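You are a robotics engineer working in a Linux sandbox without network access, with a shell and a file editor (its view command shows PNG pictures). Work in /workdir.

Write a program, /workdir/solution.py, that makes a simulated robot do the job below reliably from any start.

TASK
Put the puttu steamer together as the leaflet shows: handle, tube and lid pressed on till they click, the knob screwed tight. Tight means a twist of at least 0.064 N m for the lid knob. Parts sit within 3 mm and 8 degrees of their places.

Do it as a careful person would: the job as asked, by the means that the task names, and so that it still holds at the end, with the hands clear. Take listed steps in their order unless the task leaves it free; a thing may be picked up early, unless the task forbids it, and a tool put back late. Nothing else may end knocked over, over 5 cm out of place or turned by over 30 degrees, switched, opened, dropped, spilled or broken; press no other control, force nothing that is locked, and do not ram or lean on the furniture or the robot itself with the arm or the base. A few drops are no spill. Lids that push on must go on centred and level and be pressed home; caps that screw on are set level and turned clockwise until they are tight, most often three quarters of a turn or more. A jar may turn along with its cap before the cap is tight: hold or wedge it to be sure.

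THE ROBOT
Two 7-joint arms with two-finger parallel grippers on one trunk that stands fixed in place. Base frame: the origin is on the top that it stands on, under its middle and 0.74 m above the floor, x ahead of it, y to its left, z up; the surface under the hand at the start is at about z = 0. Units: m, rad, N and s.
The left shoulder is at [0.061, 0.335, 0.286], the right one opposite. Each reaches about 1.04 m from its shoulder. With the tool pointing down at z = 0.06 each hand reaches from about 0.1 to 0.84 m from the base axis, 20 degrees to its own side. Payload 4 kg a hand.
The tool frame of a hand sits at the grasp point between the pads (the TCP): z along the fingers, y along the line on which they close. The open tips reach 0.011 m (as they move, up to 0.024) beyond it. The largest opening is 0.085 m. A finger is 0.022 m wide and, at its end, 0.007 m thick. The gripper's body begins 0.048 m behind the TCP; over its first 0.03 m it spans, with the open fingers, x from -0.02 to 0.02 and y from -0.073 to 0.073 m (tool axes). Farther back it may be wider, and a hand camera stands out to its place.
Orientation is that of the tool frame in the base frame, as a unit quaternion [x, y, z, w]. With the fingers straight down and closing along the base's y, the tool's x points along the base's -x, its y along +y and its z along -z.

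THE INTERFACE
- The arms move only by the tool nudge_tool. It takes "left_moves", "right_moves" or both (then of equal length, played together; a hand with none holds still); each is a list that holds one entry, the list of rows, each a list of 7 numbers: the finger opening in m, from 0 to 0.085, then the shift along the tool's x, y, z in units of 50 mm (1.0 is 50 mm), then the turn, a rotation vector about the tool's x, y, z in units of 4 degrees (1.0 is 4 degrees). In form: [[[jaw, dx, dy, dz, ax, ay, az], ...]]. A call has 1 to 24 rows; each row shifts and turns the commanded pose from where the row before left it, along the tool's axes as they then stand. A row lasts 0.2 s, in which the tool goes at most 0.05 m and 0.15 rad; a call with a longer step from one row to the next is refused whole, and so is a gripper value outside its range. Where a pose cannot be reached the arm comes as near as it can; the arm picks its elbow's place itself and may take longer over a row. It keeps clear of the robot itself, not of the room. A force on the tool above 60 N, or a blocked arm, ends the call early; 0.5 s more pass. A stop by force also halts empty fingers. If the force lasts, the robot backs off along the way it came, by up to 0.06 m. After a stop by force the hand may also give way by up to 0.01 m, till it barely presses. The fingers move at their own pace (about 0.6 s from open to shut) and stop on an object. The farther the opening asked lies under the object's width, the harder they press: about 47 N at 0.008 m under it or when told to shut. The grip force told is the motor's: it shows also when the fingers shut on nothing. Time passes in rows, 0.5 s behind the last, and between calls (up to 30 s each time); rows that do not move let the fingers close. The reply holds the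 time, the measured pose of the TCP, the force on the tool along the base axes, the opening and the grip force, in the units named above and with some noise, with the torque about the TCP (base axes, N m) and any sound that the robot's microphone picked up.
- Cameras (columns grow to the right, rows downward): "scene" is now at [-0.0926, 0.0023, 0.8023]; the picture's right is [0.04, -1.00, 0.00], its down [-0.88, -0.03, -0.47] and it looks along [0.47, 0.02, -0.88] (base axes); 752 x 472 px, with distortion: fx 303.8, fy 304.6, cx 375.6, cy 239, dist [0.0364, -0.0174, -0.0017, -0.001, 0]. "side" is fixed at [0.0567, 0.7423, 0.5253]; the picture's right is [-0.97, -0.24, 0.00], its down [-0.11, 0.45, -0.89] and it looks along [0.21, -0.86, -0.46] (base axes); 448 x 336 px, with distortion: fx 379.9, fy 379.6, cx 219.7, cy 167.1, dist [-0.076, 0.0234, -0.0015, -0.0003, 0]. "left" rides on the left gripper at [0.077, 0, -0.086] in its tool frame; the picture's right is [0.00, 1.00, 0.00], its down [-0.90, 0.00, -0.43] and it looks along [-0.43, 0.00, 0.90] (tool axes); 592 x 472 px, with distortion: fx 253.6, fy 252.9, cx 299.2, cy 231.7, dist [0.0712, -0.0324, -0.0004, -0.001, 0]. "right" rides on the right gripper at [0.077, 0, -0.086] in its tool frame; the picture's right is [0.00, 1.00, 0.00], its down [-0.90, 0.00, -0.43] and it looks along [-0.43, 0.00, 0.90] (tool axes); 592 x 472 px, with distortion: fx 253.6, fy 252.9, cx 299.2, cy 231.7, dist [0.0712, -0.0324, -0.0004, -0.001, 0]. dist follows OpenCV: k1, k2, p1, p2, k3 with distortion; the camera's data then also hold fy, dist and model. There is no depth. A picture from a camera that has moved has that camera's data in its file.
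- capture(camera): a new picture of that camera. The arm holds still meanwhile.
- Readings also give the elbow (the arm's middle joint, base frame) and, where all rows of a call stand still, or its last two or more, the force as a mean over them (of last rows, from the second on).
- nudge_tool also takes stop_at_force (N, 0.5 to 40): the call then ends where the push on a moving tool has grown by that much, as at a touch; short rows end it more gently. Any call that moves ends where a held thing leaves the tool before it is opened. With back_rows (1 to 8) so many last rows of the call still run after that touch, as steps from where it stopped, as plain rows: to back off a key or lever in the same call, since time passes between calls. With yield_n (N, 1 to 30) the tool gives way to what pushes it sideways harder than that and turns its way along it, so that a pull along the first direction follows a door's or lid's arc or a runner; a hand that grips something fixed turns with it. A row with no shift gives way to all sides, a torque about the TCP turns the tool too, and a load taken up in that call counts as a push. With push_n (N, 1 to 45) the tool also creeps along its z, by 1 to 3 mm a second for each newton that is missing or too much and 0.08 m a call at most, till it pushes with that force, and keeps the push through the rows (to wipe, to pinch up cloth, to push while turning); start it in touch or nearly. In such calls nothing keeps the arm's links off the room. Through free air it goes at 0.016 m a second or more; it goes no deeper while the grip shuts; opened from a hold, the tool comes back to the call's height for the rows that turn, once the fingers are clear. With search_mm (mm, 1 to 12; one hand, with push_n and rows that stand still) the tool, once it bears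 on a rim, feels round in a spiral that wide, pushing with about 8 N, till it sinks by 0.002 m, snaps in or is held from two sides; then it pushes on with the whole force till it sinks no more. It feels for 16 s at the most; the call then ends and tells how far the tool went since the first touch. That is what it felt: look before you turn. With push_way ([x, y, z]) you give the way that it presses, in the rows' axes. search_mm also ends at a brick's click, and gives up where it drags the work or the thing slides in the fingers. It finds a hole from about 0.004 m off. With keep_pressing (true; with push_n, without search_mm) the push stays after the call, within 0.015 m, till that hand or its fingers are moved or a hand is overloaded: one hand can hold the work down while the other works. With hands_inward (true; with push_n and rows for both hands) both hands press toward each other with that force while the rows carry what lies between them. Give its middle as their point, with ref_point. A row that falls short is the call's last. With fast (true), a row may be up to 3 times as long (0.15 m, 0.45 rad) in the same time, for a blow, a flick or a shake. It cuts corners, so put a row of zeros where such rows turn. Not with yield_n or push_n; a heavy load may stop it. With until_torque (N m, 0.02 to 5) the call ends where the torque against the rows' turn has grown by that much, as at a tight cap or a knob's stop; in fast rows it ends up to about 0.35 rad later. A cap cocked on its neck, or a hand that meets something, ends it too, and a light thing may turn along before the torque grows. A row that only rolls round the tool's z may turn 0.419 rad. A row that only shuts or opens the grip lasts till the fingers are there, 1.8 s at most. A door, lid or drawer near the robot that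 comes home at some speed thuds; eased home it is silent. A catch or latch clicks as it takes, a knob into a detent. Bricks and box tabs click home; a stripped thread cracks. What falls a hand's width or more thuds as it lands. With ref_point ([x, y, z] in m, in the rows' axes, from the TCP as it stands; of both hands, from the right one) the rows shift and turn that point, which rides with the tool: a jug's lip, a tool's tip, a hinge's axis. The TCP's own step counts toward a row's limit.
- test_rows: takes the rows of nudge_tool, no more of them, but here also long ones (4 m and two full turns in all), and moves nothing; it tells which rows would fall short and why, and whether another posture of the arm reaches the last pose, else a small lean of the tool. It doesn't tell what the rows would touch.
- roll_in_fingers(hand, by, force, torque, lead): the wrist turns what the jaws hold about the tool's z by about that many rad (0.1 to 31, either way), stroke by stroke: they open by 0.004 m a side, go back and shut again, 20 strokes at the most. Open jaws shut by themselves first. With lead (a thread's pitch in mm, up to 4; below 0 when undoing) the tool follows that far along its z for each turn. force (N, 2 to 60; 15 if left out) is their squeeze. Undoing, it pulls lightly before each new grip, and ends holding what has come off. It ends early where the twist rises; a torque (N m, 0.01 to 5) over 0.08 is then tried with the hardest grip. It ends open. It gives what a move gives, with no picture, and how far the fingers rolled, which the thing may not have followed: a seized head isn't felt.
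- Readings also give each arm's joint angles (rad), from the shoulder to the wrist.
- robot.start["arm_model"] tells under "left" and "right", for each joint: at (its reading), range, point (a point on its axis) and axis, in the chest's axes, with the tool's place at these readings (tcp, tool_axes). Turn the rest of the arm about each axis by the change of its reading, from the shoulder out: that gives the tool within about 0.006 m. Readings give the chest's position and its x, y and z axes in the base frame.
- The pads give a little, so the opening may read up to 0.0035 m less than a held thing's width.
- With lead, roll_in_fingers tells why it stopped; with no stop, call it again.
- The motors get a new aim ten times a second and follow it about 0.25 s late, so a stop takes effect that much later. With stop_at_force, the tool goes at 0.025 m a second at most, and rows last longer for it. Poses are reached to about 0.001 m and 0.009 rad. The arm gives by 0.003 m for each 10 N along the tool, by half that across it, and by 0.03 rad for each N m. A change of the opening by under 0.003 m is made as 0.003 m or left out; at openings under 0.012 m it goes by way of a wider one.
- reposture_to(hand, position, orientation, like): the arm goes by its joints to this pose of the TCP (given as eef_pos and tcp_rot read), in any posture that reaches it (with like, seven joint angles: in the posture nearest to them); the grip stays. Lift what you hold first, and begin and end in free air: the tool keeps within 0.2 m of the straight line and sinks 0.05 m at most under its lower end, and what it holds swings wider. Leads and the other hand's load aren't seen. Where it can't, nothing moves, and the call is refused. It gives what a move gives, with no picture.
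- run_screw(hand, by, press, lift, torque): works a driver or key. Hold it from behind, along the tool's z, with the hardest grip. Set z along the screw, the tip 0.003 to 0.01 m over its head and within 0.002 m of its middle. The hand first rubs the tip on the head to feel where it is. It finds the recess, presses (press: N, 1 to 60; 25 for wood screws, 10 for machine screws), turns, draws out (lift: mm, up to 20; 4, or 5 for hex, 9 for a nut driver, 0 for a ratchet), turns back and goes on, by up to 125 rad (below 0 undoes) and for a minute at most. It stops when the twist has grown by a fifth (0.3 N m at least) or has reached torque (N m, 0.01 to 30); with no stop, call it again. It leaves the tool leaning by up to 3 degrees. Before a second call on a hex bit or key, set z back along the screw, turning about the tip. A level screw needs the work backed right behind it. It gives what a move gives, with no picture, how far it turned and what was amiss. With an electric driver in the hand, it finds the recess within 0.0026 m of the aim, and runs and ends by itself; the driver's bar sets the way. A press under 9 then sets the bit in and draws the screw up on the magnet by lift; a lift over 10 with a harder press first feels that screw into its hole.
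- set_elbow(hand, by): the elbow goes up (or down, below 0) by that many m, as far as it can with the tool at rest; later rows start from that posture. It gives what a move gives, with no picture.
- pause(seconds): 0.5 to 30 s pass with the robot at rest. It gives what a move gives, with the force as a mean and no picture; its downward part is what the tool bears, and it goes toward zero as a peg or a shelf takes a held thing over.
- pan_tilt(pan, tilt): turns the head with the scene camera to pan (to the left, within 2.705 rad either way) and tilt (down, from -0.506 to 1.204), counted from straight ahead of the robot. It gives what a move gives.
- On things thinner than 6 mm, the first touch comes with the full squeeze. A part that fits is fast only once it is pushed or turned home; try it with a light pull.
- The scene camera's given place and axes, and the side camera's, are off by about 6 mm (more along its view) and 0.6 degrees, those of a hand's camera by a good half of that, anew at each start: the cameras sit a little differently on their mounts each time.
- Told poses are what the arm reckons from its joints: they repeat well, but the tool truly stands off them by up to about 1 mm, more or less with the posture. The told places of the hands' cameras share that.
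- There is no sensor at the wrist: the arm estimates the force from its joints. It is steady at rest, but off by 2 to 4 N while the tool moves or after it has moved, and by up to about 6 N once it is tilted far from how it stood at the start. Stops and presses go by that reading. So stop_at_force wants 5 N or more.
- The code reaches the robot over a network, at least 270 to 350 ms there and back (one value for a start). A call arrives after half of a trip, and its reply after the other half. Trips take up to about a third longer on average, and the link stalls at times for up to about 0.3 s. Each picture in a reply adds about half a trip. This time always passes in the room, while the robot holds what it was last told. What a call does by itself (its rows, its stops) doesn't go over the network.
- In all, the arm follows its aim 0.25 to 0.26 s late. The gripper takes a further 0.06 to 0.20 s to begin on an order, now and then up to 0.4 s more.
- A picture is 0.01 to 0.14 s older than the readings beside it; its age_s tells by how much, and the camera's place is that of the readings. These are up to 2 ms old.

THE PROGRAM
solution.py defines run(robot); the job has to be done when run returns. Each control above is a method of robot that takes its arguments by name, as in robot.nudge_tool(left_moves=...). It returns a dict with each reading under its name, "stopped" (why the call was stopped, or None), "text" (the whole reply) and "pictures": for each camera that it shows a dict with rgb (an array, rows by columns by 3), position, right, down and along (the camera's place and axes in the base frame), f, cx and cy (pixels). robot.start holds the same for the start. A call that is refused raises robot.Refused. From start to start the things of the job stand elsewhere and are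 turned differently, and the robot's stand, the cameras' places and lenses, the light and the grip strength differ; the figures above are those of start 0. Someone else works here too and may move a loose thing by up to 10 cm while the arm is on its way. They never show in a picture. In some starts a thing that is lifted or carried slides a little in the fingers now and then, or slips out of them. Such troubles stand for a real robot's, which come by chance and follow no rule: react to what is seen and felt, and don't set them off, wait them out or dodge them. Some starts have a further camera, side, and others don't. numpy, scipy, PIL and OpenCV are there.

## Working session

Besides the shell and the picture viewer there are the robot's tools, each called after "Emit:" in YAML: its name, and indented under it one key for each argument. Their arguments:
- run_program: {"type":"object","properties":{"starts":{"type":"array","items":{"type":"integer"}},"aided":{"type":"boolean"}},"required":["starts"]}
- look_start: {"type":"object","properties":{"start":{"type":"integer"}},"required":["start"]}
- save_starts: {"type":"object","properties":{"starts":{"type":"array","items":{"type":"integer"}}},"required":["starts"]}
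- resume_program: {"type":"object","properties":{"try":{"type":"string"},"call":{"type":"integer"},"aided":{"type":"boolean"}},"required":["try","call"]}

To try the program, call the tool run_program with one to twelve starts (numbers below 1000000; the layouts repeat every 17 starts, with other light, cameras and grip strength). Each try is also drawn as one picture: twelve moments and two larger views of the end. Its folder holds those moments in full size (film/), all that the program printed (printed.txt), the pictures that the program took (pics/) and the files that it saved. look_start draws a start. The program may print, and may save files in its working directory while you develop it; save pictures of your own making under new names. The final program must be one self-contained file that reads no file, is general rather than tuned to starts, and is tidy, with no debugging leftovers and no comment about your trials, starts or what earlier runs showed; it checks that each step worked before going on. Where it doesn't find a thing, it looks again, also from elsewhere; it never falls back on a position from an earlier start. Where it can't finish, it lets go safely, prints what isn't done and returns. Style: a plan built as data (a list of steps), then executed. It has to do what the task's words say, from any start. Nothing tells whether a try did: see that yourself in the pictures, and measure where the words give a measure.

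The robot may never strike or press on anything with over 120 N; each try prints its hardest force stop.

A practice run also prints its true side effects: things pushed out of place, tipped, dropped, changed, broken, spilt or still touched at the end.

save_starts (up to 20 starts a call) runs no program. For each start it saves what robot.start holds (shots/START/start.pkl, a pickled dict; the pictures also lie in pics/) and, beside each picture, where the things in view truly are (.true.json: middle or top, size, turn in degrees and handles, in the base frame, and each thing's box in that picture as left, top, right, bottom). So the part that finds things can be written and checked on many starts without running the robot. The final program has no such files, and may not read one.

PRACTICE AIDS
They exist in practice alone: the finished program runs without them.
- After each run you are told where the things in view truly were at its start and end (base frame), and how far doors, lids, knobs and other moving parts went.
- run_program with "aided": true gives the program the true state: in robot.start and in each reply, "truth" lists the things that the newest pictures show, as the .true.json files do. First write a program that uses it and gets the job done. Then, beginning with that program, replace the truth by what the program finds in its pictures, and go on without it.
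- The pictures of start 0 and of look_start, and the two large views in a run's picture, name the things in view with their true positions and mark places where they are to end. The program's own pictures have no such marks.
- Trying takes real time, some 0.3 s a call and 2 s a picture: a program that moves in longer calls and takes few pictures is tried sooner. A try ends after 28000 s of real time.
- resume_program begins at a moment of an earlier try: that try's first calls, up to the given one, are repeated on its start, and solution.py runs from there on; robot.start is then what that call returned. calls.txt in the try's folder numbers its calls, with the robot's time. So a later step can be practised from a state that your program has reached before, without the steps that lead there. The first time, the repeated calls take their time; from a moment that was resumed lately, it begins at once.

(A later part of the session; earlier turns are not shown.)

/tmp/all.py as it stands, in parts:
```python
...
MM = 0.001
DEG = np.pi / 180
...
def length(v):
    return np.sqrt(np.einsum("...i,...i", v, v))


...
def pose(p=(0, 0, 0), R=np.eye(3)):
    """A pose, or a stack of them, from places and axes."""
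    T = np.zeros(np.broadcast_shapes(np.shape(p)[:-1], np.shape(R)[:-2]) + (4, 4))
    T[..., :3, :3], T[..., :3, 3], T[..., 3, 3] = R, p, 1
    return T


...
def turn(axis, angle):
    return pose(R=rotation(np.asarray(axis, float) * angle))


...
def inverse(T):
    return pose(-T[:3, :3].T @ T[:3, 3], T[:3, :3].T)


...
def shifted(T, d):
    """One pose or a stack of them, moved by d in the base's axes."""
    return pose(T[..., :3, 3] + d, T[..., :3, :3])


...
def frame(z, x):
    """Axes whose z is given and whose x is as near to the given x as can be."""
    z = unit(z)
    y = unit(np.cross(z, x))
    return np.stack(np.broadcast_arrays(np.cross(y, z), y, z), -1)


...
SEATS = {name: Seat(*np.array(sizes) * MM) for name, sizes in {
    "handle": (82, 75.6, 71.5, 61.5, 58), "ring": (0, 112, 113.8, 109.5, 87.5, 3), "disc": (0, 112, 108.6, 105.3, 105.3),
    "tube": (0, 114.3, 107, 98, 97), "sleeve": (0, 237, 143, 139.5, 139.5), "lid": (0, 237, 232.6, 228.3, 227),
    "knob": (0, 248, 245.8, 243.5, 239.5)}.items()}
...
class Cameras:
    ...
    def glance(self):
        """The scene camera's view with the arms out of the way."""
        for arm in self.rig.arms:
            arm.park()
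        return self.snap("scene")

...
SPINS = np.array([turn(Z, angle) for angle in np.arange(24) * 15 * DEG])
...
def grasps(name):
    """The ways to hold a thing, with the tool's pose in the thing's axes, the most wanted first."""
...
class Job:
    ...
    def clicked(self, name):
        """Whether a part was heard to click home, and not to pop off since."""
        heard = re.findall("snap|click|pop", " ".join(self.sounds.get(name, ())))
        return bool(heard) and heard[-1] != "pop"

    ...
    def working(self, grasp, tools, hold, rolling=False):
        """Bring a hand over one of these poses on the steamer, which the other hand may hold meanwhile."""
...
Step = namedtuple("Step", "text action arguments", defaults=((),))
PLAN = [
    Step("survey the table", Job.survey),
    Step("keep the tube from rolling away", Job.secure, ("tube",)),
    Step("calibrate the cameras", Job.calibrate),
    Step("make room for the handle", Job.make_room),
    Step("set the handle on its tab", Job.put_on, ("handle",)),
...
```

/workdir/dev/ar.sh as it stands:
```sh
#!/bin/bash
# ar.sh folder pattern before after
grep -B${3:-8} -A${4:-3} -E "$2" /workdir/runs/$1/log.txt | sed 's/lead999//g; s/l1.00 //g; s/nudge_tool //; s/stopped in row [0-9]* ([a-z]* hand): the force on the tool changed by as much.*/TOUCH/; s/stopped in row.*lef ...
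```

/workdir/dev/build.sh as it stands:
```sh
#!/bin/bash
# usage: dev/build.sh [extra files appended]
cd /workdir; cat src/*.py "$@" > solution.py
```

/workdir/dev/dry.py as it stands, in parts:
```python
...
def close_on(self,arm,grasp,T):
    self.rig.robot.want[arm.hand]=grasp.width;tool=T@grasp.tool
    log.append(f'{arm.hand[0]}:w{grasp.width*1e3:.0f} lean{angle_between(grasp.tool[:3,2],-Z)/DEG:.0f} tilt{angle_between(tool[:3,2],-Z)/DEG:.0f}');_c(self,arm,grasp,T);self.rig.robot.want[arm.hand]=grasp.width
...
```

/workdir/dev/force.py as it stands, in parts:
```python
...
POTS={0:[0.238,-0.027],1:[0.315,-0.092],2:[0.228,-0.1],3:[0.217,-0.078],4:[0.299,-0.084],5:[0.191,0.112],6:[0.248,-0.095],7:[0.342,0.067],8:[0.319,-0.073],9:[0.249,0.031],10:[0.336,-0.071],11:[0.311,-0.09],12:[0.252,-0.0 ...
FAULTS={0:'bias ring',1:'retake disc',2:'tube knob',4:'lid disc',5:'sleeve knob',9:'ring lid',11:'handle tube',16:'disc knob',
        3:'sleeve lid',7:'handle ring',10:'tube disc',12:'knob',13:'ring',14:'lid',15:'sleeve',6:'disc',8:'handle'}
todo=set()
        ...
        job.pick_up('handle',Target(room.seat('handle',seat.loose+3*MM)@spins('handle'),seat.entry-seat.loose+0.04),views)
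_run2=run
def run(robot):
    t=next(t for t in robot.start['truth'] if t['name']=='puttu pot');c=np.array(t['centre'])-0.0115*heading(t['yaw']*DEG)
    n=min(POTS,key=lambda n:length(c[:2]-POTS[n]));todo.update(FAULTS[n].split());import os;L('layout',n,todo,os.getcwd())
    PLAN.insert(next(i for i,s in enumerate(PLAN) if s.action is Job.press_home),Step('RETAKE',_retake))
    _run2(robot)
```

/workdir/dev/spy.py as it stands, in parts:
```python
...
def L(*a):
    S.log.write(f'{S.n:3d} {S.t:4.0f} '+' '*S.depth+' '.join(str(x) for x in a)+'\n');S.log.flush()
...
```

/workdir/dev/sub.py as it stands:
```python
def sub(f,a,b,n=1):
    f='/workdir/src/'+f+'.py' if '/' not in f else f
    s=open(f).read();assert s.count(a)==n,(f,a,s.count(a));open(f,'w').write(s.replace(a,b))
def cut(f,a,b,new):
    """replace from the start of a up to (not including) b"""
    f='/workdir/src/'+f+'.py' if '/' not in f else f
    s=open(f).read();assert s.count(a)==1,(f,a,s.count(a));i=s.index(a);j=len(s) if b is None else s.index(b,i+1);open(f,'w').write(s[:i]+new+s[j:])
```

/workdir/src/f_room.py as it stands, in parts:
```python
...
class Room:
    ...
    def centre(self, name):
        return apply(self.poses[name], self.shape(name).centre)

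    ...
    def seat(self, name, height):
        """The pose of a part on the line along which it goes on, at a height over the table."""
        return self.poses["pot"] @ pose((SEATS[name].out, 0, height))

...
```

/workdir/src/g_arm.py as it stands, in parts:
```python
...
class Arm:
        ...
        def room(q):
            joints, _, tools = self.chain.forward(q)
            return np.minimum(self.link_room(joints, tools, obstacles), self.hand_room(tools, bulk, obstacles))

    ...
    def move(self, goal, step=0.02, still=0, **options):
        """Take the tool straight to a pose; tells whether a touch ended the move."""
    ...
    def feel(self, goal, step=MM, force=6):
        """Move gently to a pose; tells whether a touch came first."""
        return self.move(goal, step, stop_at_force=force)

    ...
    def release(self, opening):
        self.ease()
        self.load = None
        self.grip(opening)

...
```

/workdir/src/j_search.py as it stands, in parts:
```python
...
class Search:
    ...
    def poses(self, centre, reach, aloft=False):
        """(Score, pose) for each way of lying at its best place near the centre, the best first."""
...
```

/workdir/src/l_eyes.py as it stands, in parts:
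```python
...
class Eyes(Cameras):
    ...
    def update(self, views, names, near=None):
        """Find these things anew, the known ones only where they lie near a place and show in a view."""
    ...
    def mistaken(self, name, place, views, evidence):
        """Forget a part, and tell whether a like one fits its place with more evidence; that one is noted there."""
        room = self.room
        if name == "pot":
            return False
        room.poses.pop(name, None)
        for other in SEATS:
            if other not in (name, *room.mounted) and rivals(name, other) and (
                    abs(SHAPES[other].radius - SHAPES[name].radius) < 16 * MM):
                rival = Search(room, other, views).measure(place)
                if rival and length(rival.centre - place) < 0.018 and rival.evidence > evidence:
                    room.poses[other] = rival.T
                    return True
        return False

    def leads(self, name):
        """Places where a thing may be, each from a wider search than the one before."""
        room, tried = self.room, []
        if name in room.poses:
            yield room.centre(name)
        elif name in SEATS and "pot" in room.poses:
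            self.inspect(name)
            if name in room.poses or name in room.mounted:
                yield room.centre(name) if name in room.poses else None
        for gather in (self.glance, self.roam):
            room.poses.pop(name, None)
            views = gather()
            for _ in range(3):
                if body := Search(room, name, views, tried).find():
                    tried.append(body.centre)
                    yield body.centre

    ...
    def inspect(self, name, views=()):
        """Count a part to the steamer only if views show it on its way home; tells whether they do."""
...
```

```bash
cd /workdir; export OMP_NUM_THREADS=1 OPENBLAS_NUM_THREADS=1; PYTHONPATH=dev python - <<'E'
from sub import *
sub('src/l_eyes.py','''        if name in room.poses:
            yield room.centre(name)
        elif name in SEATS and "pot" in room.poses:
            self.inspect(name)
''','''        last = room.centre(name) if name in room.poses else None
        if last is not None:
            yield last
        if name in SEATS and "pot" in room.poses and (last is None or length((last - room.poses["pot"][:3, 3])[:2]) < 0.02):
            self.inspect(name)
''')
sub('src/l_eyes.py','''        for other in SEATS:
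            self.room.poses.pop(other, None)
        raise''','''        for other in SEATS:  # a part noted in a wrong place may be what hides it
            self.room.poses.pop(other, None)
        self.update(self.glance(), [tall for tall in ("tube", "sleeve") if tall != name])
        raise''')
E
cat src/j_search.py src/i_fit.py
```

```text
# ---------------------------------------------------------------- finding things in pictures

def measure_table(room, view):
    """Set the table's bounds from where its green ends in the scene camera's picture."""
    xs, ys = np.arange(0, 1.0, 5 * MM), np.arange(-1.1, 1.1, 5 * MM)
    grid = np.stack([*np.meshgrid(xs, ys, indexing="ij"), np.zeros((len(xs), len(ys)))], -1)
    green = np.uint8(view.sample(view.finishes["table"] * view.unmasked, view.project(grid)) > 0.5)
    _, labels, sizes, _ = cv2.connectedComponentsWithStats(cv2.morphologyEx(green, cv2.MORPH_OPEN, np.ones((5, 5))))
    green = (labels > 0) & (sizes[labels, cv2.CC_STAT_AREA] > 400)
    if green.sum() < 8000:
        raise Trouble("the table does not show")
    room.back = xs[green.sum(1) > 25].max() - 0.01
    room.right, room.left = ys[green.sum(0) > 12][[0, -1]] + (0.01, -0.01)


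def rivals(name, other):
    """Whether two things can look alike in colour."""
    return any({FINISHES[name], FINISHES[other]} <= alike for alike in ({"steel", "black"}, {"orange", "brown"}))


def likeness(body, finish, views, others):
    """How much what shows of a body has the colour of this finish."""
    points, values = apply(body.T, body.shape.skin(2 * MM)), []
    for view in views:
        seen = points[view.shows(points)]
        for shape, T in [(body.shape, body.T), *others]:
            seen = seen[~shape.hides(apply(inverse(T), seen + MM * unit(view.eye - seen)), apply(inverse(T), view.eye))]
        if len(seen):
            values.extend(view.sample(view.finishes[finish], view.project(seen)[None])[0])
    return np.mean(values) if values else 0.0


def tell_from_neck(name, body, views, room):
    """Rate a body by what tells it from the pot's own neck: the ring by its colour, the disc by its stem."""
    if name == "ring":
        body.likeness = likeness(body, FINISHES[name], views, room.solids(but=(name,)))
    if name == "disc":
        fit([stem := Body(STEM, body.T, UNMOVED / 10)], views, room.solids(but=(name, "pot")), (2,))
        body.likeness = stem.support


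class Window:
    """A square of one view around a place, facing the camera, to be compared with a shape's silhouettes."""

    CELLS = 15

    def __init__(self, view, layer, centre, radius, reach):
        self.eye, self.cell = view.eye, radius / self.CELLS
        self.axes, self.depth = frame(centre - self.eye, view.pose[:3, 0]), length(centre - self.eye)
        self.inner = int(self.CELLS / np.sqrt(max(1 - (radius / self.depth) ** 2, 0.3))) + 4
        self.slide = int(1.2 * reach / self.cell) + 3
        steps = (np.arange(4 * (self.inner + self.slide) + 2) / 2 - 0.25 - self.inner - self.slide) * self.cell
        plane = centre + np.stack(np.meshgrid(steps, steps), -1) @ self.axes[:, :2].T
        fine = view.sample(layer, view.project(plane))
        self.vote, self.say = cv2.split(cv2.resize(fine, None, fx=0.5, fy=0.5, interpolation=cv2.INTER_AREA))
        self.weight = min(1, radius * view.focal[0] / self.depth / 20)

    def cells(self, points):
        p = (points - self.eye) @ self.axes
        return p[..., :2] * (self.depth / self.cell) / np.maximum(p[..., 2:], 0.01)

    def compare(self, skin, centre, places):
        """The vote for the shape with this skin if moved from the centre to each place, and how much of it shows."""
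        side = 2 * self.inner + 1
        dots = np.clip(np.round(self.cells(skin + centre) - self.cells(centre) + self.inner), 0, side - 1).astype(int)
        inside = np.zeros((side, side), np.float32)
        inside[dots[:, 1], dots[:, 0]] = 1
        inside = cv2.morphologyEx(inside, cv2.MORPH_CLOSE, np.ones((3, 3)))
        halo = cv2.dilate(inside, cv2.getStructuringElement(cv2.MORPH_ELLIPSE, (7, 7))) - inside
        inside, halo = inside / inside.sum(), 0.8 * halo / max(halo.sum(), 1)
        maps = np.dstack([cv2.matchTemplate(self.vote, inside - halo, cv2.TM_CCORR),
                          cv2.matchTemplate(self.say, inside, cv2.TM_CCORR)])
        return self.weight * View.sample(maps, self.cells(places) + self.slide)


class Search:
    """The search for one thing in some views: by its colour, then by its silhouette, then by its edges."""

    def __init__(self, room, name, views, shunned=()):
        self.room, self.name, self.views, self.shape = room, name, views, room.shape(name)
        self.shunned = np.reshape(shunned, (-1, 3))
        self.known = room.things(but=(name, "board") if name != "board" else ())
        self.others, self.spread = room.solids(but=(name,)), UPRIGHT if name in STANDING else LOOSE
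        self.layers = [self.clues(view) for view in views]

    def clues(self, view):
        """Two layers: where the view shows the thing's colour, and where it can tell."""
        usable = view.unmasked * view.within(*(self.room.bounds + [(0.1, 0.02), (-0.02, -0.02)]))
        for other, shape, T in self.known:
            if other in STANDING or self.name == "board" or rivals(self.name, other):
                usable = usable * (1 - view.cover(shape, T))
        parts = [self.name, *(self.room.mounted if self.name == "pot" else ())]
        return np.dstack([usable * np.max([view.finishes[FINISHES[part]] for part in parts], 0), usable])

    def vacant(self, places):
        """Which places neither other things nor earlier misses rule out."""
        free = (length(places[..., None, :2] - self.shunned[:, :2]) > 0.035).all(-1)
        for _, shape, T in () if self.name == "board" else self.known:
            free &= shape.distance(apply(inverse(T), places)) > 9 * MM
        return free

    def spots(self, height, count=5):
        """The places at this height over the table where most of the thing's colour shows."""
        cell, size = 4 * MM, self.shape.radius
        axes = [np.arange(low, high, cell) for low, high in self.room.bounds.T]
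        grid = np.stack(np.meshgrid(*axes, [height], indexing="ij"), -1)[:, :, 0]
        vote, say = np.moveaxis(sum(view.sample(layer, view.project(grid))
                                    for view, layer in zip(self.views, self.layers)), -1, 0)
        share = cv2.GaussianBlur(vote / (say + 0.5), (0, 0), 0.5 * size / cell)
        found = []
        while len(found) < count and share.max() > 0.03:
            found.append(grid[np.unravel_index(share.argmax(), share.shape)])
            share[length(grid - found[-1]) < max(1.5 * size, 0.04)] = 0
        return found

    def mirrors(self, T):
        return self.name == "tube" and abs(T[2, 2]) > 0.9

    def poses(self, centre, reach, aloft=False):
        """(Score, pose) for each way of lying at its best place near the centre, the best first."""
        shape = self.shape
        windows = [Window(view, layer, centre, shape.radius, reach) for view, layer in zip(self.views, self.layers)]
        windows = [window for window in windows if window.say.mean() > 0.05]
        steps = np.arange(-reach, reach + 1e-6, max(shape.radius / Window.CELLS / 1.5, reach / 20))
        lifts = steps[::3] if aloft else (0,) if self.name in STANDING else (0, 5 * MM, 10 * MM)
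        offsets = np.stack(np.meshgrid(steps, steps, lifts, indexing="ij"), -1).reshape(len(steps), -1, 3)
        vacant = aloft or self.vacant(centre + offsets)
        points, found = shape.skin(round(shape.radius / 11, 4)) - shape.centre, []
        for R in WAYS_TO_LIE[self.name] if windows else ():
            skin = points @ R.T
            rest = centre if aloft else np.r_[centre[:2], -skin[:, 2].min()]
            if self.mirrors(R):
                skin = MOUTH - shape.centre
            vote, say = np.moveaxis(sum(window.compare(skin, rest, rest + offsets) for window in windows), -1, 0)
            score = vacant * vote / (say + 0.3 * max(window.weight for window in windows))
            best = np.unravel_index(score.argmax(), score.shape)
            found.append((score[best], pose(rest + offsets[best] - R @ shape.centre, R)))
        return sorted(found, key=lambda pair: -pair[0])

    def guesses(self, place, aloft, many):
        """Bodies fitted from the unlike poses whose silhouettes suit a place best."""
        count, apart = ((36, 5) if self.name == "pot" else (10, 12)) if many else (3, 30)
        options, chosen = self.poses(place, 0.25 * self.shape.radius, aloft), []
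        for score, T in options:
            if len(chosen) < count and score > max(0.12, options[0][0] - 0.2) and all(
                    swerve(self.name, T, other) > apart * DEG for _, other in chosen):
                chosen.append((score, T))
        return [self.fitted(T, score) for score, T in chosen]

    def fitted(self, T, likeness):
        """A body fitted from this pose, at first without tilting it."""
        body = Body(self.shape, T, np.minimum(self.spread, SLIDING))
        fit([body], self.views, self.others, (7, 5, 4))
        body.spread, body.likeness = self.spread, 0.4 if self.mirrors(T) else likeness
        fit([body], self.views, self.others, (4, 3, 2, 2))
        return body

    def refined(self, bodies):
        """The best of these bodies and of its turned-over twins after polishing, with its lead over unlike ones."""
        bodies = sorted(bodies, key=lambda body: -body.evidence)[:3]
        bodies = [polished(body, self.views, self.others, 3) for body in bodies]
        best, middle = strongest(bodies), pose(self.shape.points.mean(0))
        for roll in (90, 180, 270) if self.name == "handle" else () if self.name in ("pot", *EITHER_WAY) else (180,):
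            twin = self.fitted(best.T @ middle @ turn(X, roll * DEG) @ inverse(middle), best.likeness)
            bodies.append(polished(twin, self.views, self.others, 3))
        best = polished(strongest(bodies), self.views, self.others)
        best.lead = min((best.evidence - body.evidence for body in bodies
                         if swerve(self.name, body.T, best.T) > 25 * DEG), default=np.inf)
        return best

    def floats(self, body):
        """Whether a body hangs in the air with nothing near that could bear it."""
        points = apply(body.T, self.shape.points)
        return points[:, 2].min() > 0.025 and all(shape.distance(apply(inverse(T), points)).min() > 0.01
                                                  for shape, T in self.others)

    def find(self, near=None, reach=0.03, aloft=False):
        """The thing as it roughly fits the views, near a place or anywhere on the table; None if it does not show."""
        reach, bodies = max(reach, 0.6 * self.shape.radius), []
        heights = [min(self.shape.centre[2], 0.05) + 8 * MM] + [MOUTH[0, 2]] * (self.name == "tube")
        for places in map(self.spots, heights) if near is None else [[near]]:
            rough = [found[0] for place in places if (found := self.poses(place, reach, aloft))]
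            rough.sort(key=lambda pair: -pair[0])
            bodies += [strongest(guesses) for score, T in rough[:3] if score > rough[0][0] - 0.15
                       and (guesses := self.guesses(apply(T, self.shape.centre), aloft, False))]
        if near is not None and self.name in self.room.poses and (known := self.fitted(self.room.poses[self.name], 1)).sure:
            bodies = [strongest([known, *bodies])]
        return max(bodies, key=lambda body: body.support + body.likeness, default=None)

    def measure(self, near=None, aloft=False):
        """As find, but with the care that close views deserve."""
        if body := self.find(near, 0.04, aloft):
            body = self.refined([body, *self.guesses(body.centre, aloft, True)])
            if aloft:
                tell_from_neck(self.name, body, self.views, self.room)
            if self.floats(body):
                body.likeness = 0
        return body


# ---------------------------------------------------------------- fitting shapes to the edges in pictures

LOOSE = np.array([0.02] * 3 + [0.4] * 3)
UPRIGHT = np.array([0.02, 0.02, 0.2 * MM, 0.1 * DEG, 0.1 * DEG, 0.4])
SLIDING = np.array([0.02, 0.02, 0.02, 0.1 * DEG, 0.1 * DEG, 0.4])
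UNMOVED = np.array([2 * MM, 2 * MM, 0.2 * MM, 0.1 * DEG, 0.1 * DEG, 0.2 * DEG])
GRIPPED = np.array([4 * MM, 0.3 * MM, 4 * MM, 0.2 * DEG, 8 * DEG, 0.3 * DEG])
SHAKE = np.array([0.4 * MM] * 3 + [0.1 * DEG] * 3)
MOUNTING = np.array([4 * MM] * 3 + [0.6 * DEG] * 3)

Edges = namedtuple("Edges", "points ways spacing")
Trace = namedtuple("Trace", "points slopes misses clarity")


class Body:
    """A shape at a supposed pose, with how far it may be off (shifts, then turns, along the given axes)."""

    def __init__(self, shape, T, spread=LOOSE, axes=np.eye(3)):
        self.shape, self.T, self.spread, self.axes = shape, T, spread, axes
        self.moved = np.zeros(6)
        self.evidence, self.support, self.weakest, self.likeness, self.lead = 0.0, 0.0, 0.0, 1.0, np.inf

    centre = property(lambda self: apply(self.T, self.shape.centre))
    likely = property(lambda self: self.support > 0.22 and self.likeness > 0.25)
    steady = property(lambda self: self.likely and self.weakest > 0.17)
    plain = property(lambda self: self.support > 0.3 and self.weakest > 0.18 and self.likeness > 0.25)
    sure = property(lambda self: self.plain and self.support > 0.4)

    def shift(self, step):
        middle = pose(self.centre, self.axes)
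        self.T = middle @ twist(step) @ inverse(middle) @ self.T
        self.moved = self.moved + step

    def edges(self, view, others):
        """The edges that this view should show, in the shape's own axes."""
        eye = apply(inverse(self.T), view.eye)
        pixel = length(eye - self.shape.centre) / view.focal[0]
        pitch = MM * 1.5 ** np.ceil(np.log(max(2.5 * pixel, self.shape.radius / 40) / MM) / np.log(1.5))
        points, ways, normals = self.shape.edges(eye, pitch)
        keep = np.flatnonzero(~self.shape.hides(points + 0.5 * MM * normals, eye))
        keep = keep[view.shows(apply(self.T, points[keep]))]
        for shape, T in others:
            back = inverse(T)
            keep = keep[~shape.hides(apply(back @ self.T, points[keep] + 0.7 * MM * normals[keep]), apply(back, view.eye))]
        return Edges(points[keep], ways[keep], pitch / pixel)


def trace(view, camera, T, edges, reach):
    """Pair each edge point with an edge of the picture within reach (pixels), measured across it."""
    points, ways = apply(T, edges.points), edges.ways @ T[:3, :3].T
    pixels = view.project(points, camera)
    along = view.project(points + 0.1 * MM * ways, camera) - pixels
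    across = unit(along[:, ::-1] * (-1, 1))
    slopes = np.column_stack([np.sum((view.project(points + 0.1 * MM * axis, camera) - pixels) * across, 1)
                              for axis in np.eye(3)]) / (0.1 * MM)
    steps = np.arange(-reach - 1, reach + 1.1, 0.5)
    line = pixels[:, None] + across[:, None] * steps[:, None]
    colours = sum(view.sample(view.image, line + k * unit(along)[:, None], cv2.INTER_CUBIC, cv2.BORDER_REPLICATE)
                  for k in (-1, 0, 1)) / 3
    change = length(colours[:, 2:] - colours[:, :-2]) / view.contrast
    before, here, after = change[:, :-2], change[:, 1:-1], change[:, 2:]
    peaks = (here >= before) & (here > after) & (here > 0.25)
    merit = peaks * np.sqrt(np.minimum(here, 3)) * np.exp(-2 * (steps[2:-2] / reach) ** 2)
    best = np.arange(len(points)), merit.argmax(1)
    a, b, c = before[best], here[best], after[best]
    misses = steps[2:-2][best[1]] + 0.25 * (a - c) / np.minimum(a - 2 * b + c, -1e-6)
    seen_side_on = np.minimum(length(along) / (0.1 * MM) / np.maximum(length(slopes), 1e-6), 1)
    return Trace(points, slopes, misses * peaks[best], np.minimum(b, 1) * peaks[best] * seen_side_on)


def leverage(t, centre, axes):
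    """How far the traced points cross their edges for shifts along these axes and turns about the centre."""
    return np.c_[t.slopes @ axes, np.cross(t.points - centre, t.slopes) @ axes]


def fit(bodies, views, others=(), reaches=(6, 5, 4, 3, 2, 2), calibrate=False):
    """Move the bodies (and, to calibrate, the cameras' mounts) till their edges lie on the pictures' edges."""
    cameras = sorted({view.camera for view in views}) if calibrate else []
    first_shake, first_mount = len(bodies), len(bodies) + len(views)
    spread = np.array([body.spread for body in bodies] + [SHAKE] * len(views) + [MOUNTING] * len(cameras))
    shakes, pairs = np.zeros((len(views), 6)), list(itertools.product(range(len(bodies)), range(len(views))))
    for turn_number, reach in enumerate(reaches):
        if turn_number % 3 == 0:
            edges = {(i, j): bodies[i].edges(views[j], [*others, *((b.shape, b.T) for b in bodies if b is not bodies[i])])
                     for i, j in pairs}
            edges = {pair: found for pair, found in edges.items() if len(found.points)}
        if not edges:
            return
        traces, rows = [], []
        for (i, j), found in edges.items():
            camera = views[j].pose @ twist(shakes[j])
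            traces.append(t := trace(views[j], camera, bodies[i].T, found, reach))
            rows.append(J := np.zeros((len(t.points), len(spread), 6)))
            J[:, i] = leverage(t, bodies[i].centre, bodies[i].axes)
            J[:, first_shake + j] = -leverage(t, camera[:3, 3], camera[:3, :3])
            if calibrate:
                J[:, first_mount + cameras.index(views[j].camera)] = J[:, first_shake + j]
        J = np.vstack(rows).reshape(-1, spread.size) * spread.ravel()
        misses, clarity = (np.concatenate([getattr(t, name) for t in traces]) for name in ("misses", "clarity"))
        mounts = [untwist(views[0].mounts[camera]) for camera in cameras]
        so_far = (np.vstack([*(body.moved for body in bodies), *shakes, *mounts]) / spread).ravel()
        step = np.zeros(spread.size)
        for width in np.geomspace(reach, max(reach / 4, 0.5), 5):
            weights = clarity / (1 + ((misses - J @ step) / width) ** 2) ** 2
            stiffness = (J.T * weights) @ J + np.eye(spread.size)
            step = np.linalg.solve(stiffness, J.T @ (weights * misses) - so_far)
        hits = clarity * np.exp(-((misses - J @ step) / 0.7) ** 2)
        step = step.reshape(-1, 6) * spread
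        for body, d in zip(bodies, step):
            body.shift(d)
        shakes += step[first_shake:first_mount]
        for camera, d in zip(cameras, step[first_mount:]):
            views[0].mounts[camera] = views[0].mounts[camera] @ twist(d)
    hits = dict(zip(edges, np.split(hits, np.cumsum([len(t.points) for t in traces]))))
    for i, body in enumerate(bodies):
        mine = [(hits[i, j], edges[i, j].spacing) for j in range(len(views)) if (i, j) in edges]
        body.support = sum(h.sum() for h, _ in mine) / max(sum(len(h) for h, _ in mine), 20)
        body.weakest = min((h.mean() for h, _ in mine if len(h) > 25), default=body.support)
        body.evidence = sum((h - 0.3).sum() * spacing for h, spacing in mine)


def strongest(bodies):
    return max(bodies, key=lambda body: body.evidence)


def best_fit(bodies, views, others=()):
    """Of several guesses at one thing, the one that ends up fitting best."""
    for body in bodies:
        fit([body], views, others)
    return strongest(bodies)


def polished(body, views, others=(), patience=8):
    """A fitted body, refitted from nudged poses for as long as that helps."""
    nudge = np.minimum(body.spread, 2.5 * MM * np.repeat([1, 1.5 / body.shape.radius], 3))
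    dice, idle = np.random.default_rng(0), 0
    while idle < patience:
        trial = copy.copy(body)
        trial.shift(dice.normal(0, nudge))
        fit([trial], views, others)
        idle = 0 if trial.evidence > body.evidence + 3 + 0.02 * abs(body.evidence) else idle + 1
        body = strongest([body, trial])
    return body
```

```bash
cd /workdir; export OMP_NUM_THREADS=1 OPENBLAS_NUM_THREADS=1; PYTHONPATH=dev python - <<'E'
from sub import *
sub('dev/force.py',"FAULTS={0:'bias ring',","FAULTS={0:'pop',")
sub('dev/force.py',"7:'handle ring'","7:'handle ring pop'")
sub('dev/force.py',"_run2=run\n",'''def _pop(job):
    if 'pop' not in todo: return
    todo.remove('pop');room=job.room;grasp=grasps('lid')[0]
    tools=room.poses['pot']@room.mounted['lid']@SPINS@grasp.tool
    with job.working(grasp,tools,'stack',rolling=True) as arm:
        tool=pose(room.seat('lid',SEATS['lid'].home)[:3,3]+grasp.tool[:3,3],frame(-Z,arm.tool[:3,0]))
        job.hands.close_on(arm,grasp,tool@inverse(grasp.tool))
        pivot=pose(room.seat('lid',0.232)[:3,3],tool[:3,:3])
        for deg in (4,8,0,-4,-8,0,5,10,0):
            if job.clicked('lid'): arm.move(pivot@turn(X,deg*DEG)@inverse(pivot)@tool)
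        arm.move(tool);arm.feel(shifted(tool,-4*MM*Z));L('POP',job.sounds['lid']);arm.release(grasp.opening)
_run2=run
''')
sub('dev/force.py',"    _run2(robot)","    PLAN.insert(-3,Step('POP',_pop))\n    _run2(robot)")
E
(python dev/dry.py 0 4 5 11 16 2>&1 | tail -8); dev/build.sh dev/spy.py dev/force.py
```

```text
0 [tube 0s] turn0 l:w26 lean0 tilt0 [handle 1s] r:w46 lean25 tilt25 [handle 1s] l:w7 lean0 tilt0 [ring 1s] [ring 1s] r:w12 lean0 tilt0 [disc 1s] l:w52 lean60 tilt35 [tube 1s] [tube 0s] r:w60 lean0 tilt0 [sleeve 1s] [tube 0s] r:w59 lean0 tilt0 [lid 1s] [lid 0s] l:w26 lean0 tilt0 [knob 1s] r:w52 lean70 tilt70 l:w26 lean0 tilt0 [knob 1s] | calls 329 pics 104 sim 613 cpu 12
4 [tube 0s] turn15 r:w46 lean25 tilt25 turn0 r:w22 lean45 tilt38 l:w26 lean20 tilt30 [handle 2s] r:w46 lean40 tilt40 [handle 1s] r:w7 lean0 tilt0 [ring 2s] [ring 1s] r:w12 lean20 tilt11 [disc 1s] l:w52 lean60 tilt38 [tube 1s] [tube 0s] r:w60 lean0 tilt0 [sleeve 1s] [tube 0s] r:w59 lean0 tilt22 [lid 1s] [lid 0s] l:w26 lean0 tilt0 [knob 3s] r:w52 lean70 tilt70 l:w26 lean0 tilt0 [knob 1s] | calls 352 pics 111 sim 650 cpu 16
5 [tube 0s] turn-25 l:w46 lean25 tilt25 turn0 l:w26 lean0 tilt0 [handle 1s] l:w46 lean25 tilt25 [handle 1s] r:w7 lean0 tilt17 [ring 3s] [ring 1s] r:w12 lean20 tilt20 [disc 1s] l:w52 lean60 tilt40 [tube 1s] [tube 0s] l:w60 lean0 tilt0 [sleeve 4s] [tube 0s] r:w59 lean45 tilt36 [lid 1s] [lid 0s] r:w26 lean0 tilt0 [knob 1s] l:w52 lean70 tilt70 r:w26 lean0 tilt0 [knob 1s] | calls 359 pics 107 sim 693 cpu 17
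11 [tube 0s] turn-20 r:w46 lean25 tilt25 turn0 l:w26 lean0 tilt0 [handle 1s] r:w46 lean55 tilt55 [handle 1s] r:w7 lean0 tilt20 [ring 1s] [ring 1s] r:w12 lean0 tilt0 [disc 2s] l:w52 lean75 tilt25 [tube 1s] [tube 1s] r:w60 lean0 tilt17 [sleeve 2s] [tube 0s] r:w59 lean0 tilt0 [lid 3s] [lid 1s] r:w26 lean25 tilt29 [knob 1s] l:w52 lean70 tilt70 r:w26 lean0 tilt0 [knob 1s] | calls 353 pics 107 sim 659 cpu 16
16 [tube 0s] turn-25 l:w46 lean25 tilt25 turn0 l:w26 lean20 tilt13 [handle 6s] l:w46 lean25 tilt25 [handle 1s] r:w7 lean0 tilt0 [ring 5s] [ring 4s] l:w12 lean20 tilt21 [disc 1s] l:w52 lean60 tilt30 [tube 1s] [tube 1s] r:w60 lean0 tilt0 [sleeve 1s] [tube 0s] r:w59 lean0 tilt0 [lid 1s] [lid 0s] l:w26 lean65 tilt4 [knob 1s] l:w52 lean70 tilt70 r:w26 lean0 tilt0 [knob 1s] | calls 354 pics 107 sim 674 cpu 24
```

Emit:
run_program:
  starts: [68,58,63,64,55,57,61,54]
  aided: true

```text
start 68: the program ran to its end; ended at 1137 s after 609 calls; force stops 0; side effects: none; picture: runs/037_start68/film.png
truly, at the start (base frame, m): puttu pot middle [0.234, -0.038, 0.056], turned -108.0 degrees; gasket ring middle [0.334, 0.18, 0.015], turned 72.0 degrees; steam disc middle [0.249, 0.257, 0.023], turned -41.0 degrees; wooden grip sleeve middle [0.435, -0.218, 0.039], turned 47.0 degrees; puttu tube middle [0.453, 0.073, 0.028], turned -77.0 degrees; tube lid middle [0.373, -0.331, 0.021], turned 37.0 degrees; lid knob middle [0.293, -0.267, 0.021], turned -111.0 degrees; pot handle middle [0.21, -0.313, 0.021], turned -178.0 degrees; puttu steamer leaflet middle [0.609, -0.179, 0.133], turned -85.0 degrees; parts board middle [0.324, -0.257, 0.005], turned -89.0 degrees; parts board middle [0.338, 0.238, 0.005], turned -93.0 degrees
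truly, at the end (base frame, m): puttu pot middle [0.236, -0.037, 0.056], turned -108.0 degrees; gasket ring middle [0.24, -0.026, 0.093], turned 40.0 degrees; steam disc middle [0.239, -0.026, 0.118], turned -60.0 degrees; wooden grip sleeve middle [0.24, -0.026, 0.169], turned 87.0 degrees; puttu tube middle [0.239, -0.026, 0.167], turned -132.0 degrees; tube lid middle [0.239, -0.026, 0.238], turned 96.0 degrees; lid knob middle [0.239, -0.026, 0.251], turned -89.0 degrees; pot handle middle [0.199, -0.149, 0.069], turned -108.0 degrees
The steamer is put together.

start 58: the program ran to its end; ended at 1186 s after 650 calls; force stops 0; side effects: none; picture: runs/037_start58/film.png
truly, at the start (base frame, m): puttu pot middle [0.331, 0.071, 0.056], turned 160.0 degrees; gasket ring middle [0.328, 0.214, 0.015], turned -14.0 degrees; steam disc middle [0.437, 0.297, 0.023], turned 34.0 degrees; wooden grip sleeve middle [0.358, -0.283, 0.039], turned -108.0 degrees; puttu tube middle [0.356, 0.336, 0.038], turned 8.0 degrees; tube lid middle [0.454, -0.281, 0.019], turned -23.0 degrees; lid knob middle [0.249, -0.215, 0.021], turned -59.0 degrees; pot handle middle [0.278, -0.13, 0.02], turned 120.0 degrees; puttu steamer leaflet middle [0.618, -0.094, 0.133], turned -92.0 degrees; parts board middle [0.327, -0.224, 0.005], turned -94.0 degrees; parts board middle [0.324, 0.295, 0.005], turned -89.0 degrees
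truly, at the end (base frame, m): puttu pot middle [0.335, 0.073, 0.056], turned 156.0 degrees; gasket ring middle [0.346, 0.068, 0.093], turned 23.0 degrees; steam disc middle [0.346, 0.068, 0.118], turned -4.0 degrees; wooden grip sleeve middle [0.345, 0.068, 0.169], turned -63.0 degrees; puttu tube middle [0.345, 0.068, 0.167], turned 70.0 degrees; tube lid middle [0.345, 0.068, 0.238], turned 38.0 degrees; lid knob middle [0.345, 0.068, 0.251], turned -50.0 degrees; pot handle middle [0.227, 0.12, 0.069], turned 157.0 degrees
set the handle on its tab: the handle left the fingers
set the gasket on the neck: the ring left the fingers
The steamer is put together.

start 63: the program ran to its end; ended at 1416 s after 700 calls; force stops 0; side effects: none; picture: runs/037_start63/film.png
truly, at the start (base frame, m): puttu pot middle [0.25, 0.011, 0.056], turned 98.0 degrees; gasket ring middle [0.295, 0.173, 0.015], turned 42.0 degrees; steam disc middle [0.173, 0.327, 0.019], turned -51.0 degrees; wooden grip sleeve middle [0.269, -0.219, 0.039], turned -157.0 degrees; puttu tube middle [0.401, 0.172, 0.035], turned -55.0 degrees; tube lid middle [0.334, -0.302, 0.021], turned -86.0 degrees; lid knob middle [0.248, -0.318, 0.021], turned 96.0 degrees; pot handle middle [0.171, -0.211, 0.021], turned -73.0 degrees; puttu steamer leaflet middle [0.546, -0.183, 0.133], turned -96.0 degrees; parts board middle [0.273, 0.231, 0.005], turned -90.0 degrees; parts board middle [0.266, -0.265, 0.005], turned -86.0 degrees
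truly, at the end (base frame, m): puttu pot middle [0.248, 0.013, 0.056], turned 93.0 degrees; gasket ring middle [0.249, 0.002, 0.093], turned 32.0 degrees; steam disc middle [0.249, 0.002, 0.118], turned -96.0 degrees; wooden grip sleeve middle [0.249, 0.002, 0.169], turned -148.0 degrees; puttu tube middle [0.249, 0.002, 0.167], turned 65.0 degrees; tube lid middle [0.249, 0.002, 0.238], turned -107.0 degrees; lid knob middle [0.249, 0.002, 0.251], turned 84.0 degrees; pot handle middle [0.242, 0.13, 0.069], turned 93.0 degrees
set the handle on its tab: the handle left the fingers
set the knob on its stud: the knob left the fingers
The steamer is put together.

start 64: the program ran to its end; ended at 1310 s after 681 calls; force stops 0; side effects: none; picture: runs/037_start64/film.png
truly, at the start (base frame, m): puttu pot middle [0.23, -0.022, 0.056], turned -94.0 degrees; gasket ring middle [0.354, 0.142, 0.013], turned 15.0 degrees; steam disc middle [0.269, 0.232, 0.023], turned 101.0 degrees; wooden grip sleeve middle [0.447, -0.255, 0.039], turned 25.0 degrees; puttu tube middle [0.432, 0.292, 0.035], turned -52.0 degrees; tube lid middle [0.384, -0.348, 0.021], turned 2.0 degrees; lid knob middle [0.286, -0.194, 0.021], turned 75.0 degrees; pot handle middle [0.262, -0.309, 0.021], turned 1.0 degrees; parts board middle [0.309, 0.228, 0.005], turned -85.0 degrees; puttu steamer leaflet middle [0.606, -0.189, 0.133], turned -90.0 degrees; parts board middle [0.325, -0.27, 0.005], turned -90.0 degrees
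truly, at the end (base frame, m): puttu pot middle [0.232, -0.022, 0.056], turned -97.0 degrees; gasket ring middle [0.234, -0.011, 0.093], turned 9.0 degrees; steam disc middle [0.234, -0.011, 0.118], turned 95.0 degrees; wooden grip sleeve middle [0.234, -0.01, 0.169], turned 96.0 degrees; puttu tube middle [0.234, -0.01, 0.167], turned 39.0 degrees; tube lid middle [0.234, -0.01, 0.238], turned 70.0 degrees; lid knob middle [0.234, -0.01, 0.251], turned 94.0 degrees; pot handle middle [0.218, -0.138, 0.069], turned -97.0 degrees
set the gasket on the neck: the ring is not where it was
set the gasket on the neck: the ring left the fingers
The steamer is put together.

start 55: the program ran to its end; ended at 1371 s after 715 calls; force stops 0; side effects: none; picture: runs/037_start55/film.png
truly, at the start (base frame, m): puttu pot middle [0.289, -0.09, 0.056], turned -151.0 degrees; gasket ring middle [0.23, 0.119, 0.015], turned -48.0 degrees; steam disc middle [0.234, 0.273, 0.02], turned 31.0 degrees; wooden grip sleeve middle [0.441, -0.269, 0.039], turned -128.0 degrees; puttu tube middle [0.32, 0.086, 0.035], turned -117.0 degrees; tube lid middle [0.321, -0.402, 0.02], turned -93.0 degrees; lid knob middle [0.284, -0.276, 0.021], turned -51.0 degrees; pot handle middle [0.194, -0.392, 0.02], turned -33.0 degrees; puttu steamer leaflet middle [0.615, -0.201, 0.133], turned -93.0 degrees; parts board middle [0.324, -0.313, 0.005], turned -87.0 degrees; parts board middle [0.325, 0.18, 0.005], turned -90.0 degrees
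truly, at the end (base frame, m): puttu pot middle [0.295, -0.091, 0.056], turned -135.0 degrees; gasket ring middle [0.303, -0.083, 0.093], turned -95.0 degrees; steam disc middle [0.303, -0.083, 0.118], turned -136.0 degrees; wooden grip sleeve middle [0.303, -0.083, 0.169], turned -87.0 degrees; puttu tube middle [0.303, -0.083, 0.167], turned 84.0 degrees; tube lid middle [0.303, -0.083, 0.238], turned -70.0 degrees; lid knob middle [0.303, -0.083, 0.251], turned -41.0 degrees; pot handle middle [0.212, -0.174, 0.069], turned -135.0 degrees
lay the steam disc on the neck: the disc left the fingers
set the lid on the tube: the lid left the fingers
The steamer is put together.

start 57: the program ran to its end; ended at 1417 s after 726 calls; force stops 0; side effects: none; picture: runs/037_start57/film.png
truly, at the start (base frame, m): puttu pot middle [0.259, -0.092, 0.056], turned 13.0 degrees; gasket ring middle [0.192, 0.098, 0.013], turned -146.0 degrees; steam disc middle [0.441, 0.082, 0.023], turned 161.0 degrees; wooden grip sleeve middle [0.396, -0.383, 0.039], turned 164.0 degrees; puttu tube middle [0.42, 0.184, 0.037], turned -59.0 degrees; tube lid middle [0.266, -0.445, 0.021], turned 9.0 degrees; lid knob middle [0.323, -0.293, 0.011], turned 46.0 degrees; pot handle middle [0.211, -0.323, 0.021], turned -120.0 degrees; puttu steamer leaflet middle [0.616, -0.276, 0.133], turned -91.0 degrees; parts board middle [0.325, 0.128, 0.005], turned -94.0 degrees; parts board middle [0.32, -0.386, 0.005], turned -91.0 degrees
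truly, at the end (base frame, m): puttu pot middle [0.26, -0.092, 0.056], turned 10.0 degrees; gasket ring middle [0.248, -0.095, 0.093], turned -173.0 degrees; steam disc middle [0.248, -0.095, 0.118], turned 145.0 degrees; wooden grip sleeve middle [0.248, -0.094, 0.169], turned -147.0 degrees; puttu tube middle [0.248, -0.094, 0.167], turned 155.0 degrees; tube lid middle [0.248, -0.094, 0.238], turned -38.0 degrees; lid knob middle [0.248, -0.094, 0.251], turned 44.0 degrees; pot handle middle [0.375, -0.071, 0.069], turned 10.0 degrees
keep the tube from rolling away: the tube left the fingers
set the gasket on the neck: the ring left the fingers
lay the steam disc on the neck: the disc left the fingers
lay the steam disc on the neck: the disc left the fingers
set the tube over the neck: the tube left the fingers
The steamer is put together.

start 61: the program ran to its end; ended at 1429 s after 738 calls; force stops 0; side effects: none; picture: runs/037_start61/film.png
truly, at the start (base frame, m): puttu pot middle [0.332, -0.06, 0.056], turned 109.0 degrees; gasket ring middle [0.21, 0.101, 0.015], turned -112.0 degrees; steam disc middle [0.203, 0.25, 0.023], turned 90.0 degrees; wooden grip sleeve middle [0.363, -0.226, 0.037], turned 65.0 degrees; puttu tube middle [0.372, 0.141, 0.038], turned 84.0 degrees; tube lid middle [0.423, -0.41, 0.019], turned 74.0 degrees; lid knob middle [0.364, -0.335, 0.021], turned -179.0 degrees; pot handle middle [0.22, -0.247, 0.021], turned 77.0 degrees; puttu steamer leaflet middle [0.603, -0.179, 0.133], turned -94.0 degrees; parts board middle [0.302, 0.174, 0.005], turned -95.0 degrees; parts board middle [0.328, -0.323, 0.005], turned -87.0 degrees
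truly, at the end (base frame, m): puttu pot middle [0.272, -0.084, 0.056], turned 133.0 degrees; gasket ring middle [0.28, -0.092, 0.093], turned -145.0 degrees; steam disc middle [0.28, -0.092, 0.118], turned 57.0 degrees; wooden grip sleeve middle [0.28, -0.092, 0.169], turned 53.0 degrees; puttu tube middle [0.28, -0.092, 0.167], turned 180.0 degrees; tube lid middle [0.28, -0.092, 0.238], turned 141.0 degrees; lid knob middle [0.28, -0.092, 0.251], turned -159.0 degrees; pot handle middle [0.192, 0.003, 0.069], turned 133.0 degrees
calibrate the cameras: the views of the pot do not agree
lay the steam disc on the neck: the disc left the fingers
set the tube over the neck: the tube left the fingers
The steamer is put together.

start 54: the program ran to its end; ended at 1249 s after 640 calls; force stops 0; side effects: none; picture: runs/037_start54/film.png
truly, at the start (base frame, m): puttu pot middle [0.228, -0.076, 0.056], turned 11.0 degrees; gasket ring middle [0.364, 0.119, 0.015], turned 72.0 degrees; steam disc middle [0.241, 0.192, 0.023], turned 133.0 degrees; wooden grip sleeve middle [0.311, -0.36, 0.039], turned -80.0 degrees; puttu tube middle [0.327, 0.215, 0.038], turned -124.0 degrees; tube lid middle [0.428, -0.389, 0.021], turned 153.0 degrees; lid knob middle [0.298, -0.251, 0.021], turned -176.0 degrees; pot handle middle [0.38, -0.266, 0.021], turned 92.0 degrees; puttu steamer leaflet middle [0.609, -0.247, 0.133], turned -88.0 degrees; parts board middle [0.31, 0.178, 0.005], turned -97.0 degrees; parts board middle [0.325, -0.32, 0.005], turned -90.0 degrees
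truly, at the end (base frame, m): puttu pot middle [0.229, -0.077, 0.056], turned 11.0 degrees; gasket ring middle [0.218, -0.079, 0.093], turned 42.0 degrees; steam disc middle [0.218, -0.079, 0.118], turned 113.0 degrees; wooden grip sleeve middle [0.218, -0.079, 0.169], turned -14.0 degrees; puttu tube middle [0.218, -0.079, 0.167], turned 23.0 degrees; tube lid middle [0.218, -0.079, 0.238], turned -174.0 degrees; lid knob middle [0.218, -0.079, 0.251], turned 171.0 degrees; pot handle middle [0.345, -0.055, 0.069], turned 11.0 degrees
slide the sleeve onto the tube: the sleeve left the fingers
set the lid on the tube: the lid left the fingers
The steamer is put together.
```

```bash
cd /workdir; for s in 68 58; do echo == $s; W=130 dev/ar.sh 037_start$s "POP \[" 3 0; W=130 dev/ar.sh 037_start$s "===== screw" 0 24 | grep -v " \. \|confirm"; grep "stroke" runs/037_start$s/log.txt | awk '{printf "%s/%s ", $4,$5}'; echo; done; for s in 63 64 55 57 61 54; do grep "stroke" runs/037_start$s/log.txt | awk '{printf "%s/%s ", $4,substr($5,1,1)}'; echo; done
```

```text
== 68
424 763 held right w58.4/58.8 lean0 tilt0 off [-0.1 -0.1 0.1]
427 767 > right {} z 251.3 F [-1.2 0.9 -1. ] w 58.4 {'heard': 'pop'}
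429 770 > right {'saf': 6} z 249.5 F [-0.2 1.3 0.7] w 58.4 {'stopped': "TOUCH
429 770 POP ['snap', 'pop']
484 859 ===== screw the knob tight cpu111
496 883 > right {'saf': 9} z 122.7 F [-0.9 -1.7 3.6] w 79.2 {}
497 884 held right w51.6/52.0 lean70 tilt70 off [ 0.5 -0.7 0.5]
505 896 > left {'saf': 9} z 275.6 F [-0.2 1.2 1.8] w 46.4 {}
506 898 held left w25.6/26.0 lean0 tilt0 off [ 0.3 0.1 -0.4]
507 904 > left {'push_n': 8} z 275.4 F [-0.6 1.2 7.3] w 25.6 {}
510 907 > left {'push_n': 12} z 275.4 F [-2.3 2.6 11.9] w 25.6 {}
511 909 > left {'push_n': 20} z 274.1 F [-3.1 4.7 19.9] w 25.6 {}
512 910 > left {'push_n': 28} z 274.0 F [-2.7 5.4 28.7] w 25.6 {}
513 912 > left {'push_n': 36} z 273.7 F [-2.7 6.6 35. ] w 25.6 {}
514 914 > left {'push_n': 45} z 264.1 F [-4.2 5.4 36.9] w 25.2 {}
515 916 stroke 2.35 False [-0.36, 1.7, 0.1, 1.17, 1.08]
518 924 > left {} z 261.5 F [-3.9 0.3 9.9] w 46.0 {'heard': 'snap'}
522 934 > left {'push_n': 8} z 275.7 F [-1. -0.2 9.2] w 25.6 {}
522 934 stroke 2.35 False [-0.4, 1.66, 0.11, 1.22, 1.07]
528 950 > left {'push_n': 8} z 274.4 F [-1.4 1.9 9.7] w 25.6 {}
528 950 stroke 2.35 False [-0.46, 1.66, 0.13, 1.22, 1.06]
534 966 > left {'push_n': 8} z 274.5 F [-1.7 1.1 8.4] w 25.6 {}
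534 966 stroke 2.35 False [-0.51, 1.66, 0.15, 1.23, 1.03]
541 983 > left {'push_n': 8} z 274.9 F [2.3 2.5 8.9] w 25.6 {}
541 983 stroke 2.35 False [-0.55, 1.66, 0.16, 1.23, 1.02]
2.35/False 2.35/False 2.35/False 2.35/False 2.35/False 2.35/False 2.35/False 2.34/False 2.35/False 2.35/False 1.76/True 0.14/True 0.08/True 0.06/True 
== 58
483 851 > right {'saf': 9} z 249.5 F [-0.9 -0.4 0.8] w 82.9 {}
484 853 held right w58.9/58.8 lean0 tilt0 off [ 0.5 0.1 -0.1]
495 866 > right {'saf': 6} z 250.9 F [-1.1 -0.4 0.3] w 58.3 {'stopped': "TOUCH
495 866 POP ['snap']
543 941 ===== screw the knob tight cpu131
550 954 > right {'saf': 9} z 123.5 F [-2.1 1.3 2. ] w 79.2 {}
551 956 held right w51.6/52.0 lean70 tilt70 off [-0.6 0.2 0.3]
559 967 > left {'saf': 9} z 274.5 F [ 1. -0.2 1.3] w 46.4 {}
560 969 held left w25.5/26.0 lean0 tilt0 off [-0.1 0.2 0.5]
561 974 > left {'push_n': 8} z 274.4 F [-0.7 1.5 6.2] w 25.5 {}
561 974 stroke 2.35 False [-0.28, 1.71, 0.07, 1.2, 1.11]
567 990 > left {'push_n': 8} z 275.3 F [-0.2 1.7 9.6] w 25.5 {}
567 990 stroke 2.35 False [-0.33, 1.7, 0.09, 1.21, 1.09]
573 1006 > left {'push_n': 8} z 275.4 F [0.2 2.1 6.8] w 25.5 {}
573 1006 stroke 2.35 False [-0.37, 1.7, 0.1, 1.21, 1.08]
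579 1023 > left {'push_n': 8} z 274.9 F [ 0. 2. 10.5] w 25.5 {}
579 1023 stroke 2.35 False [-0.4, 1.7, 0.1, 1.21, 1.08]
585 1041 > left {'push_n': 8} z 274.4 F [1.2 0.1 6.9] w 25.5 {}
585 1041 stroke 2.34 False [-0.42, 1.71, 0.1, 1.2, 1.07]
592 1058 > left {'push_n': 8} z 275.1 F [-0.1 2.9 7.4] w 25.5 {}
592 1058 stroke 2.34 False [-0.45, 1.7, 0.12, 1.21, 1.05]
598 1075 > left {'push_n': 8} z 275.0 F [0.2 1.9 8.4] w 25.5 {}
598 1075 stroke 2.35 False [-0.47, 1.7, 0.12, 1.22, 1.05]
605 1092 > left {'push_n': 8} z 274.9 F [1.2 2.6 8.9] w 25.5 {}
605 1092 stroke 2.35 False [-0.48, 1.7, 0.12, 1.21, 1.05]
2.35/False 2.35/False 2.35/False 2.35/False 2.34/False 2.34/False 2.35/False 2.35/False 2.35/False 2.35/False 1.73/True 0.2/True 0.06/True 0.09/True 
2.35/F 2.35/F 2.35/F 2.35/F 2.35/F 2.35/F 2.35/F 2.35/F 2.35/F 2.35/F 1.72/T 0.13/T 0.1/T 0.44/T 0.12/T 0.1/T 0.11/T 
2.35/F 2.35/F 2.35/F 2.35/F 2.35/F 2.35/F 2.35/F 2.35/F 2.35/F 2.35/F 1.69/T 0.11/T 0.09/T 0.13/T 
2.35/F 2.35/F 2.34/F 2.35/F 2.34/F 2.35/F 2.35/F 2.35/F 2.35/F 2.35/F 1.76/T 0.07/T 0.07/T 0.12/T 
2.35/F 2.35/F 2.35/F 2.35/F 2.35/F 2.34/F 2.35/F 2.35/F 2.34/F 2.35/F 1.73/T 0.11/T 0.14/T 0.07/T 
2.09/T 2.35/F 2.35/F 2.35/F 2.35/F 2.35/F 2.35/F 2.35/F 2.35/F 2.35/F 1.99/T 0.11/T 0.12/T 0.11/T 
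2.35/F 2.35/F 2.35/F 2.35/F 2.35/F 2.35/F 2.34/F 2.35/F 2.34/F 0.84/T 2.35/F 0.95/T 0.12/T 0.1/T 0.13/T 
```

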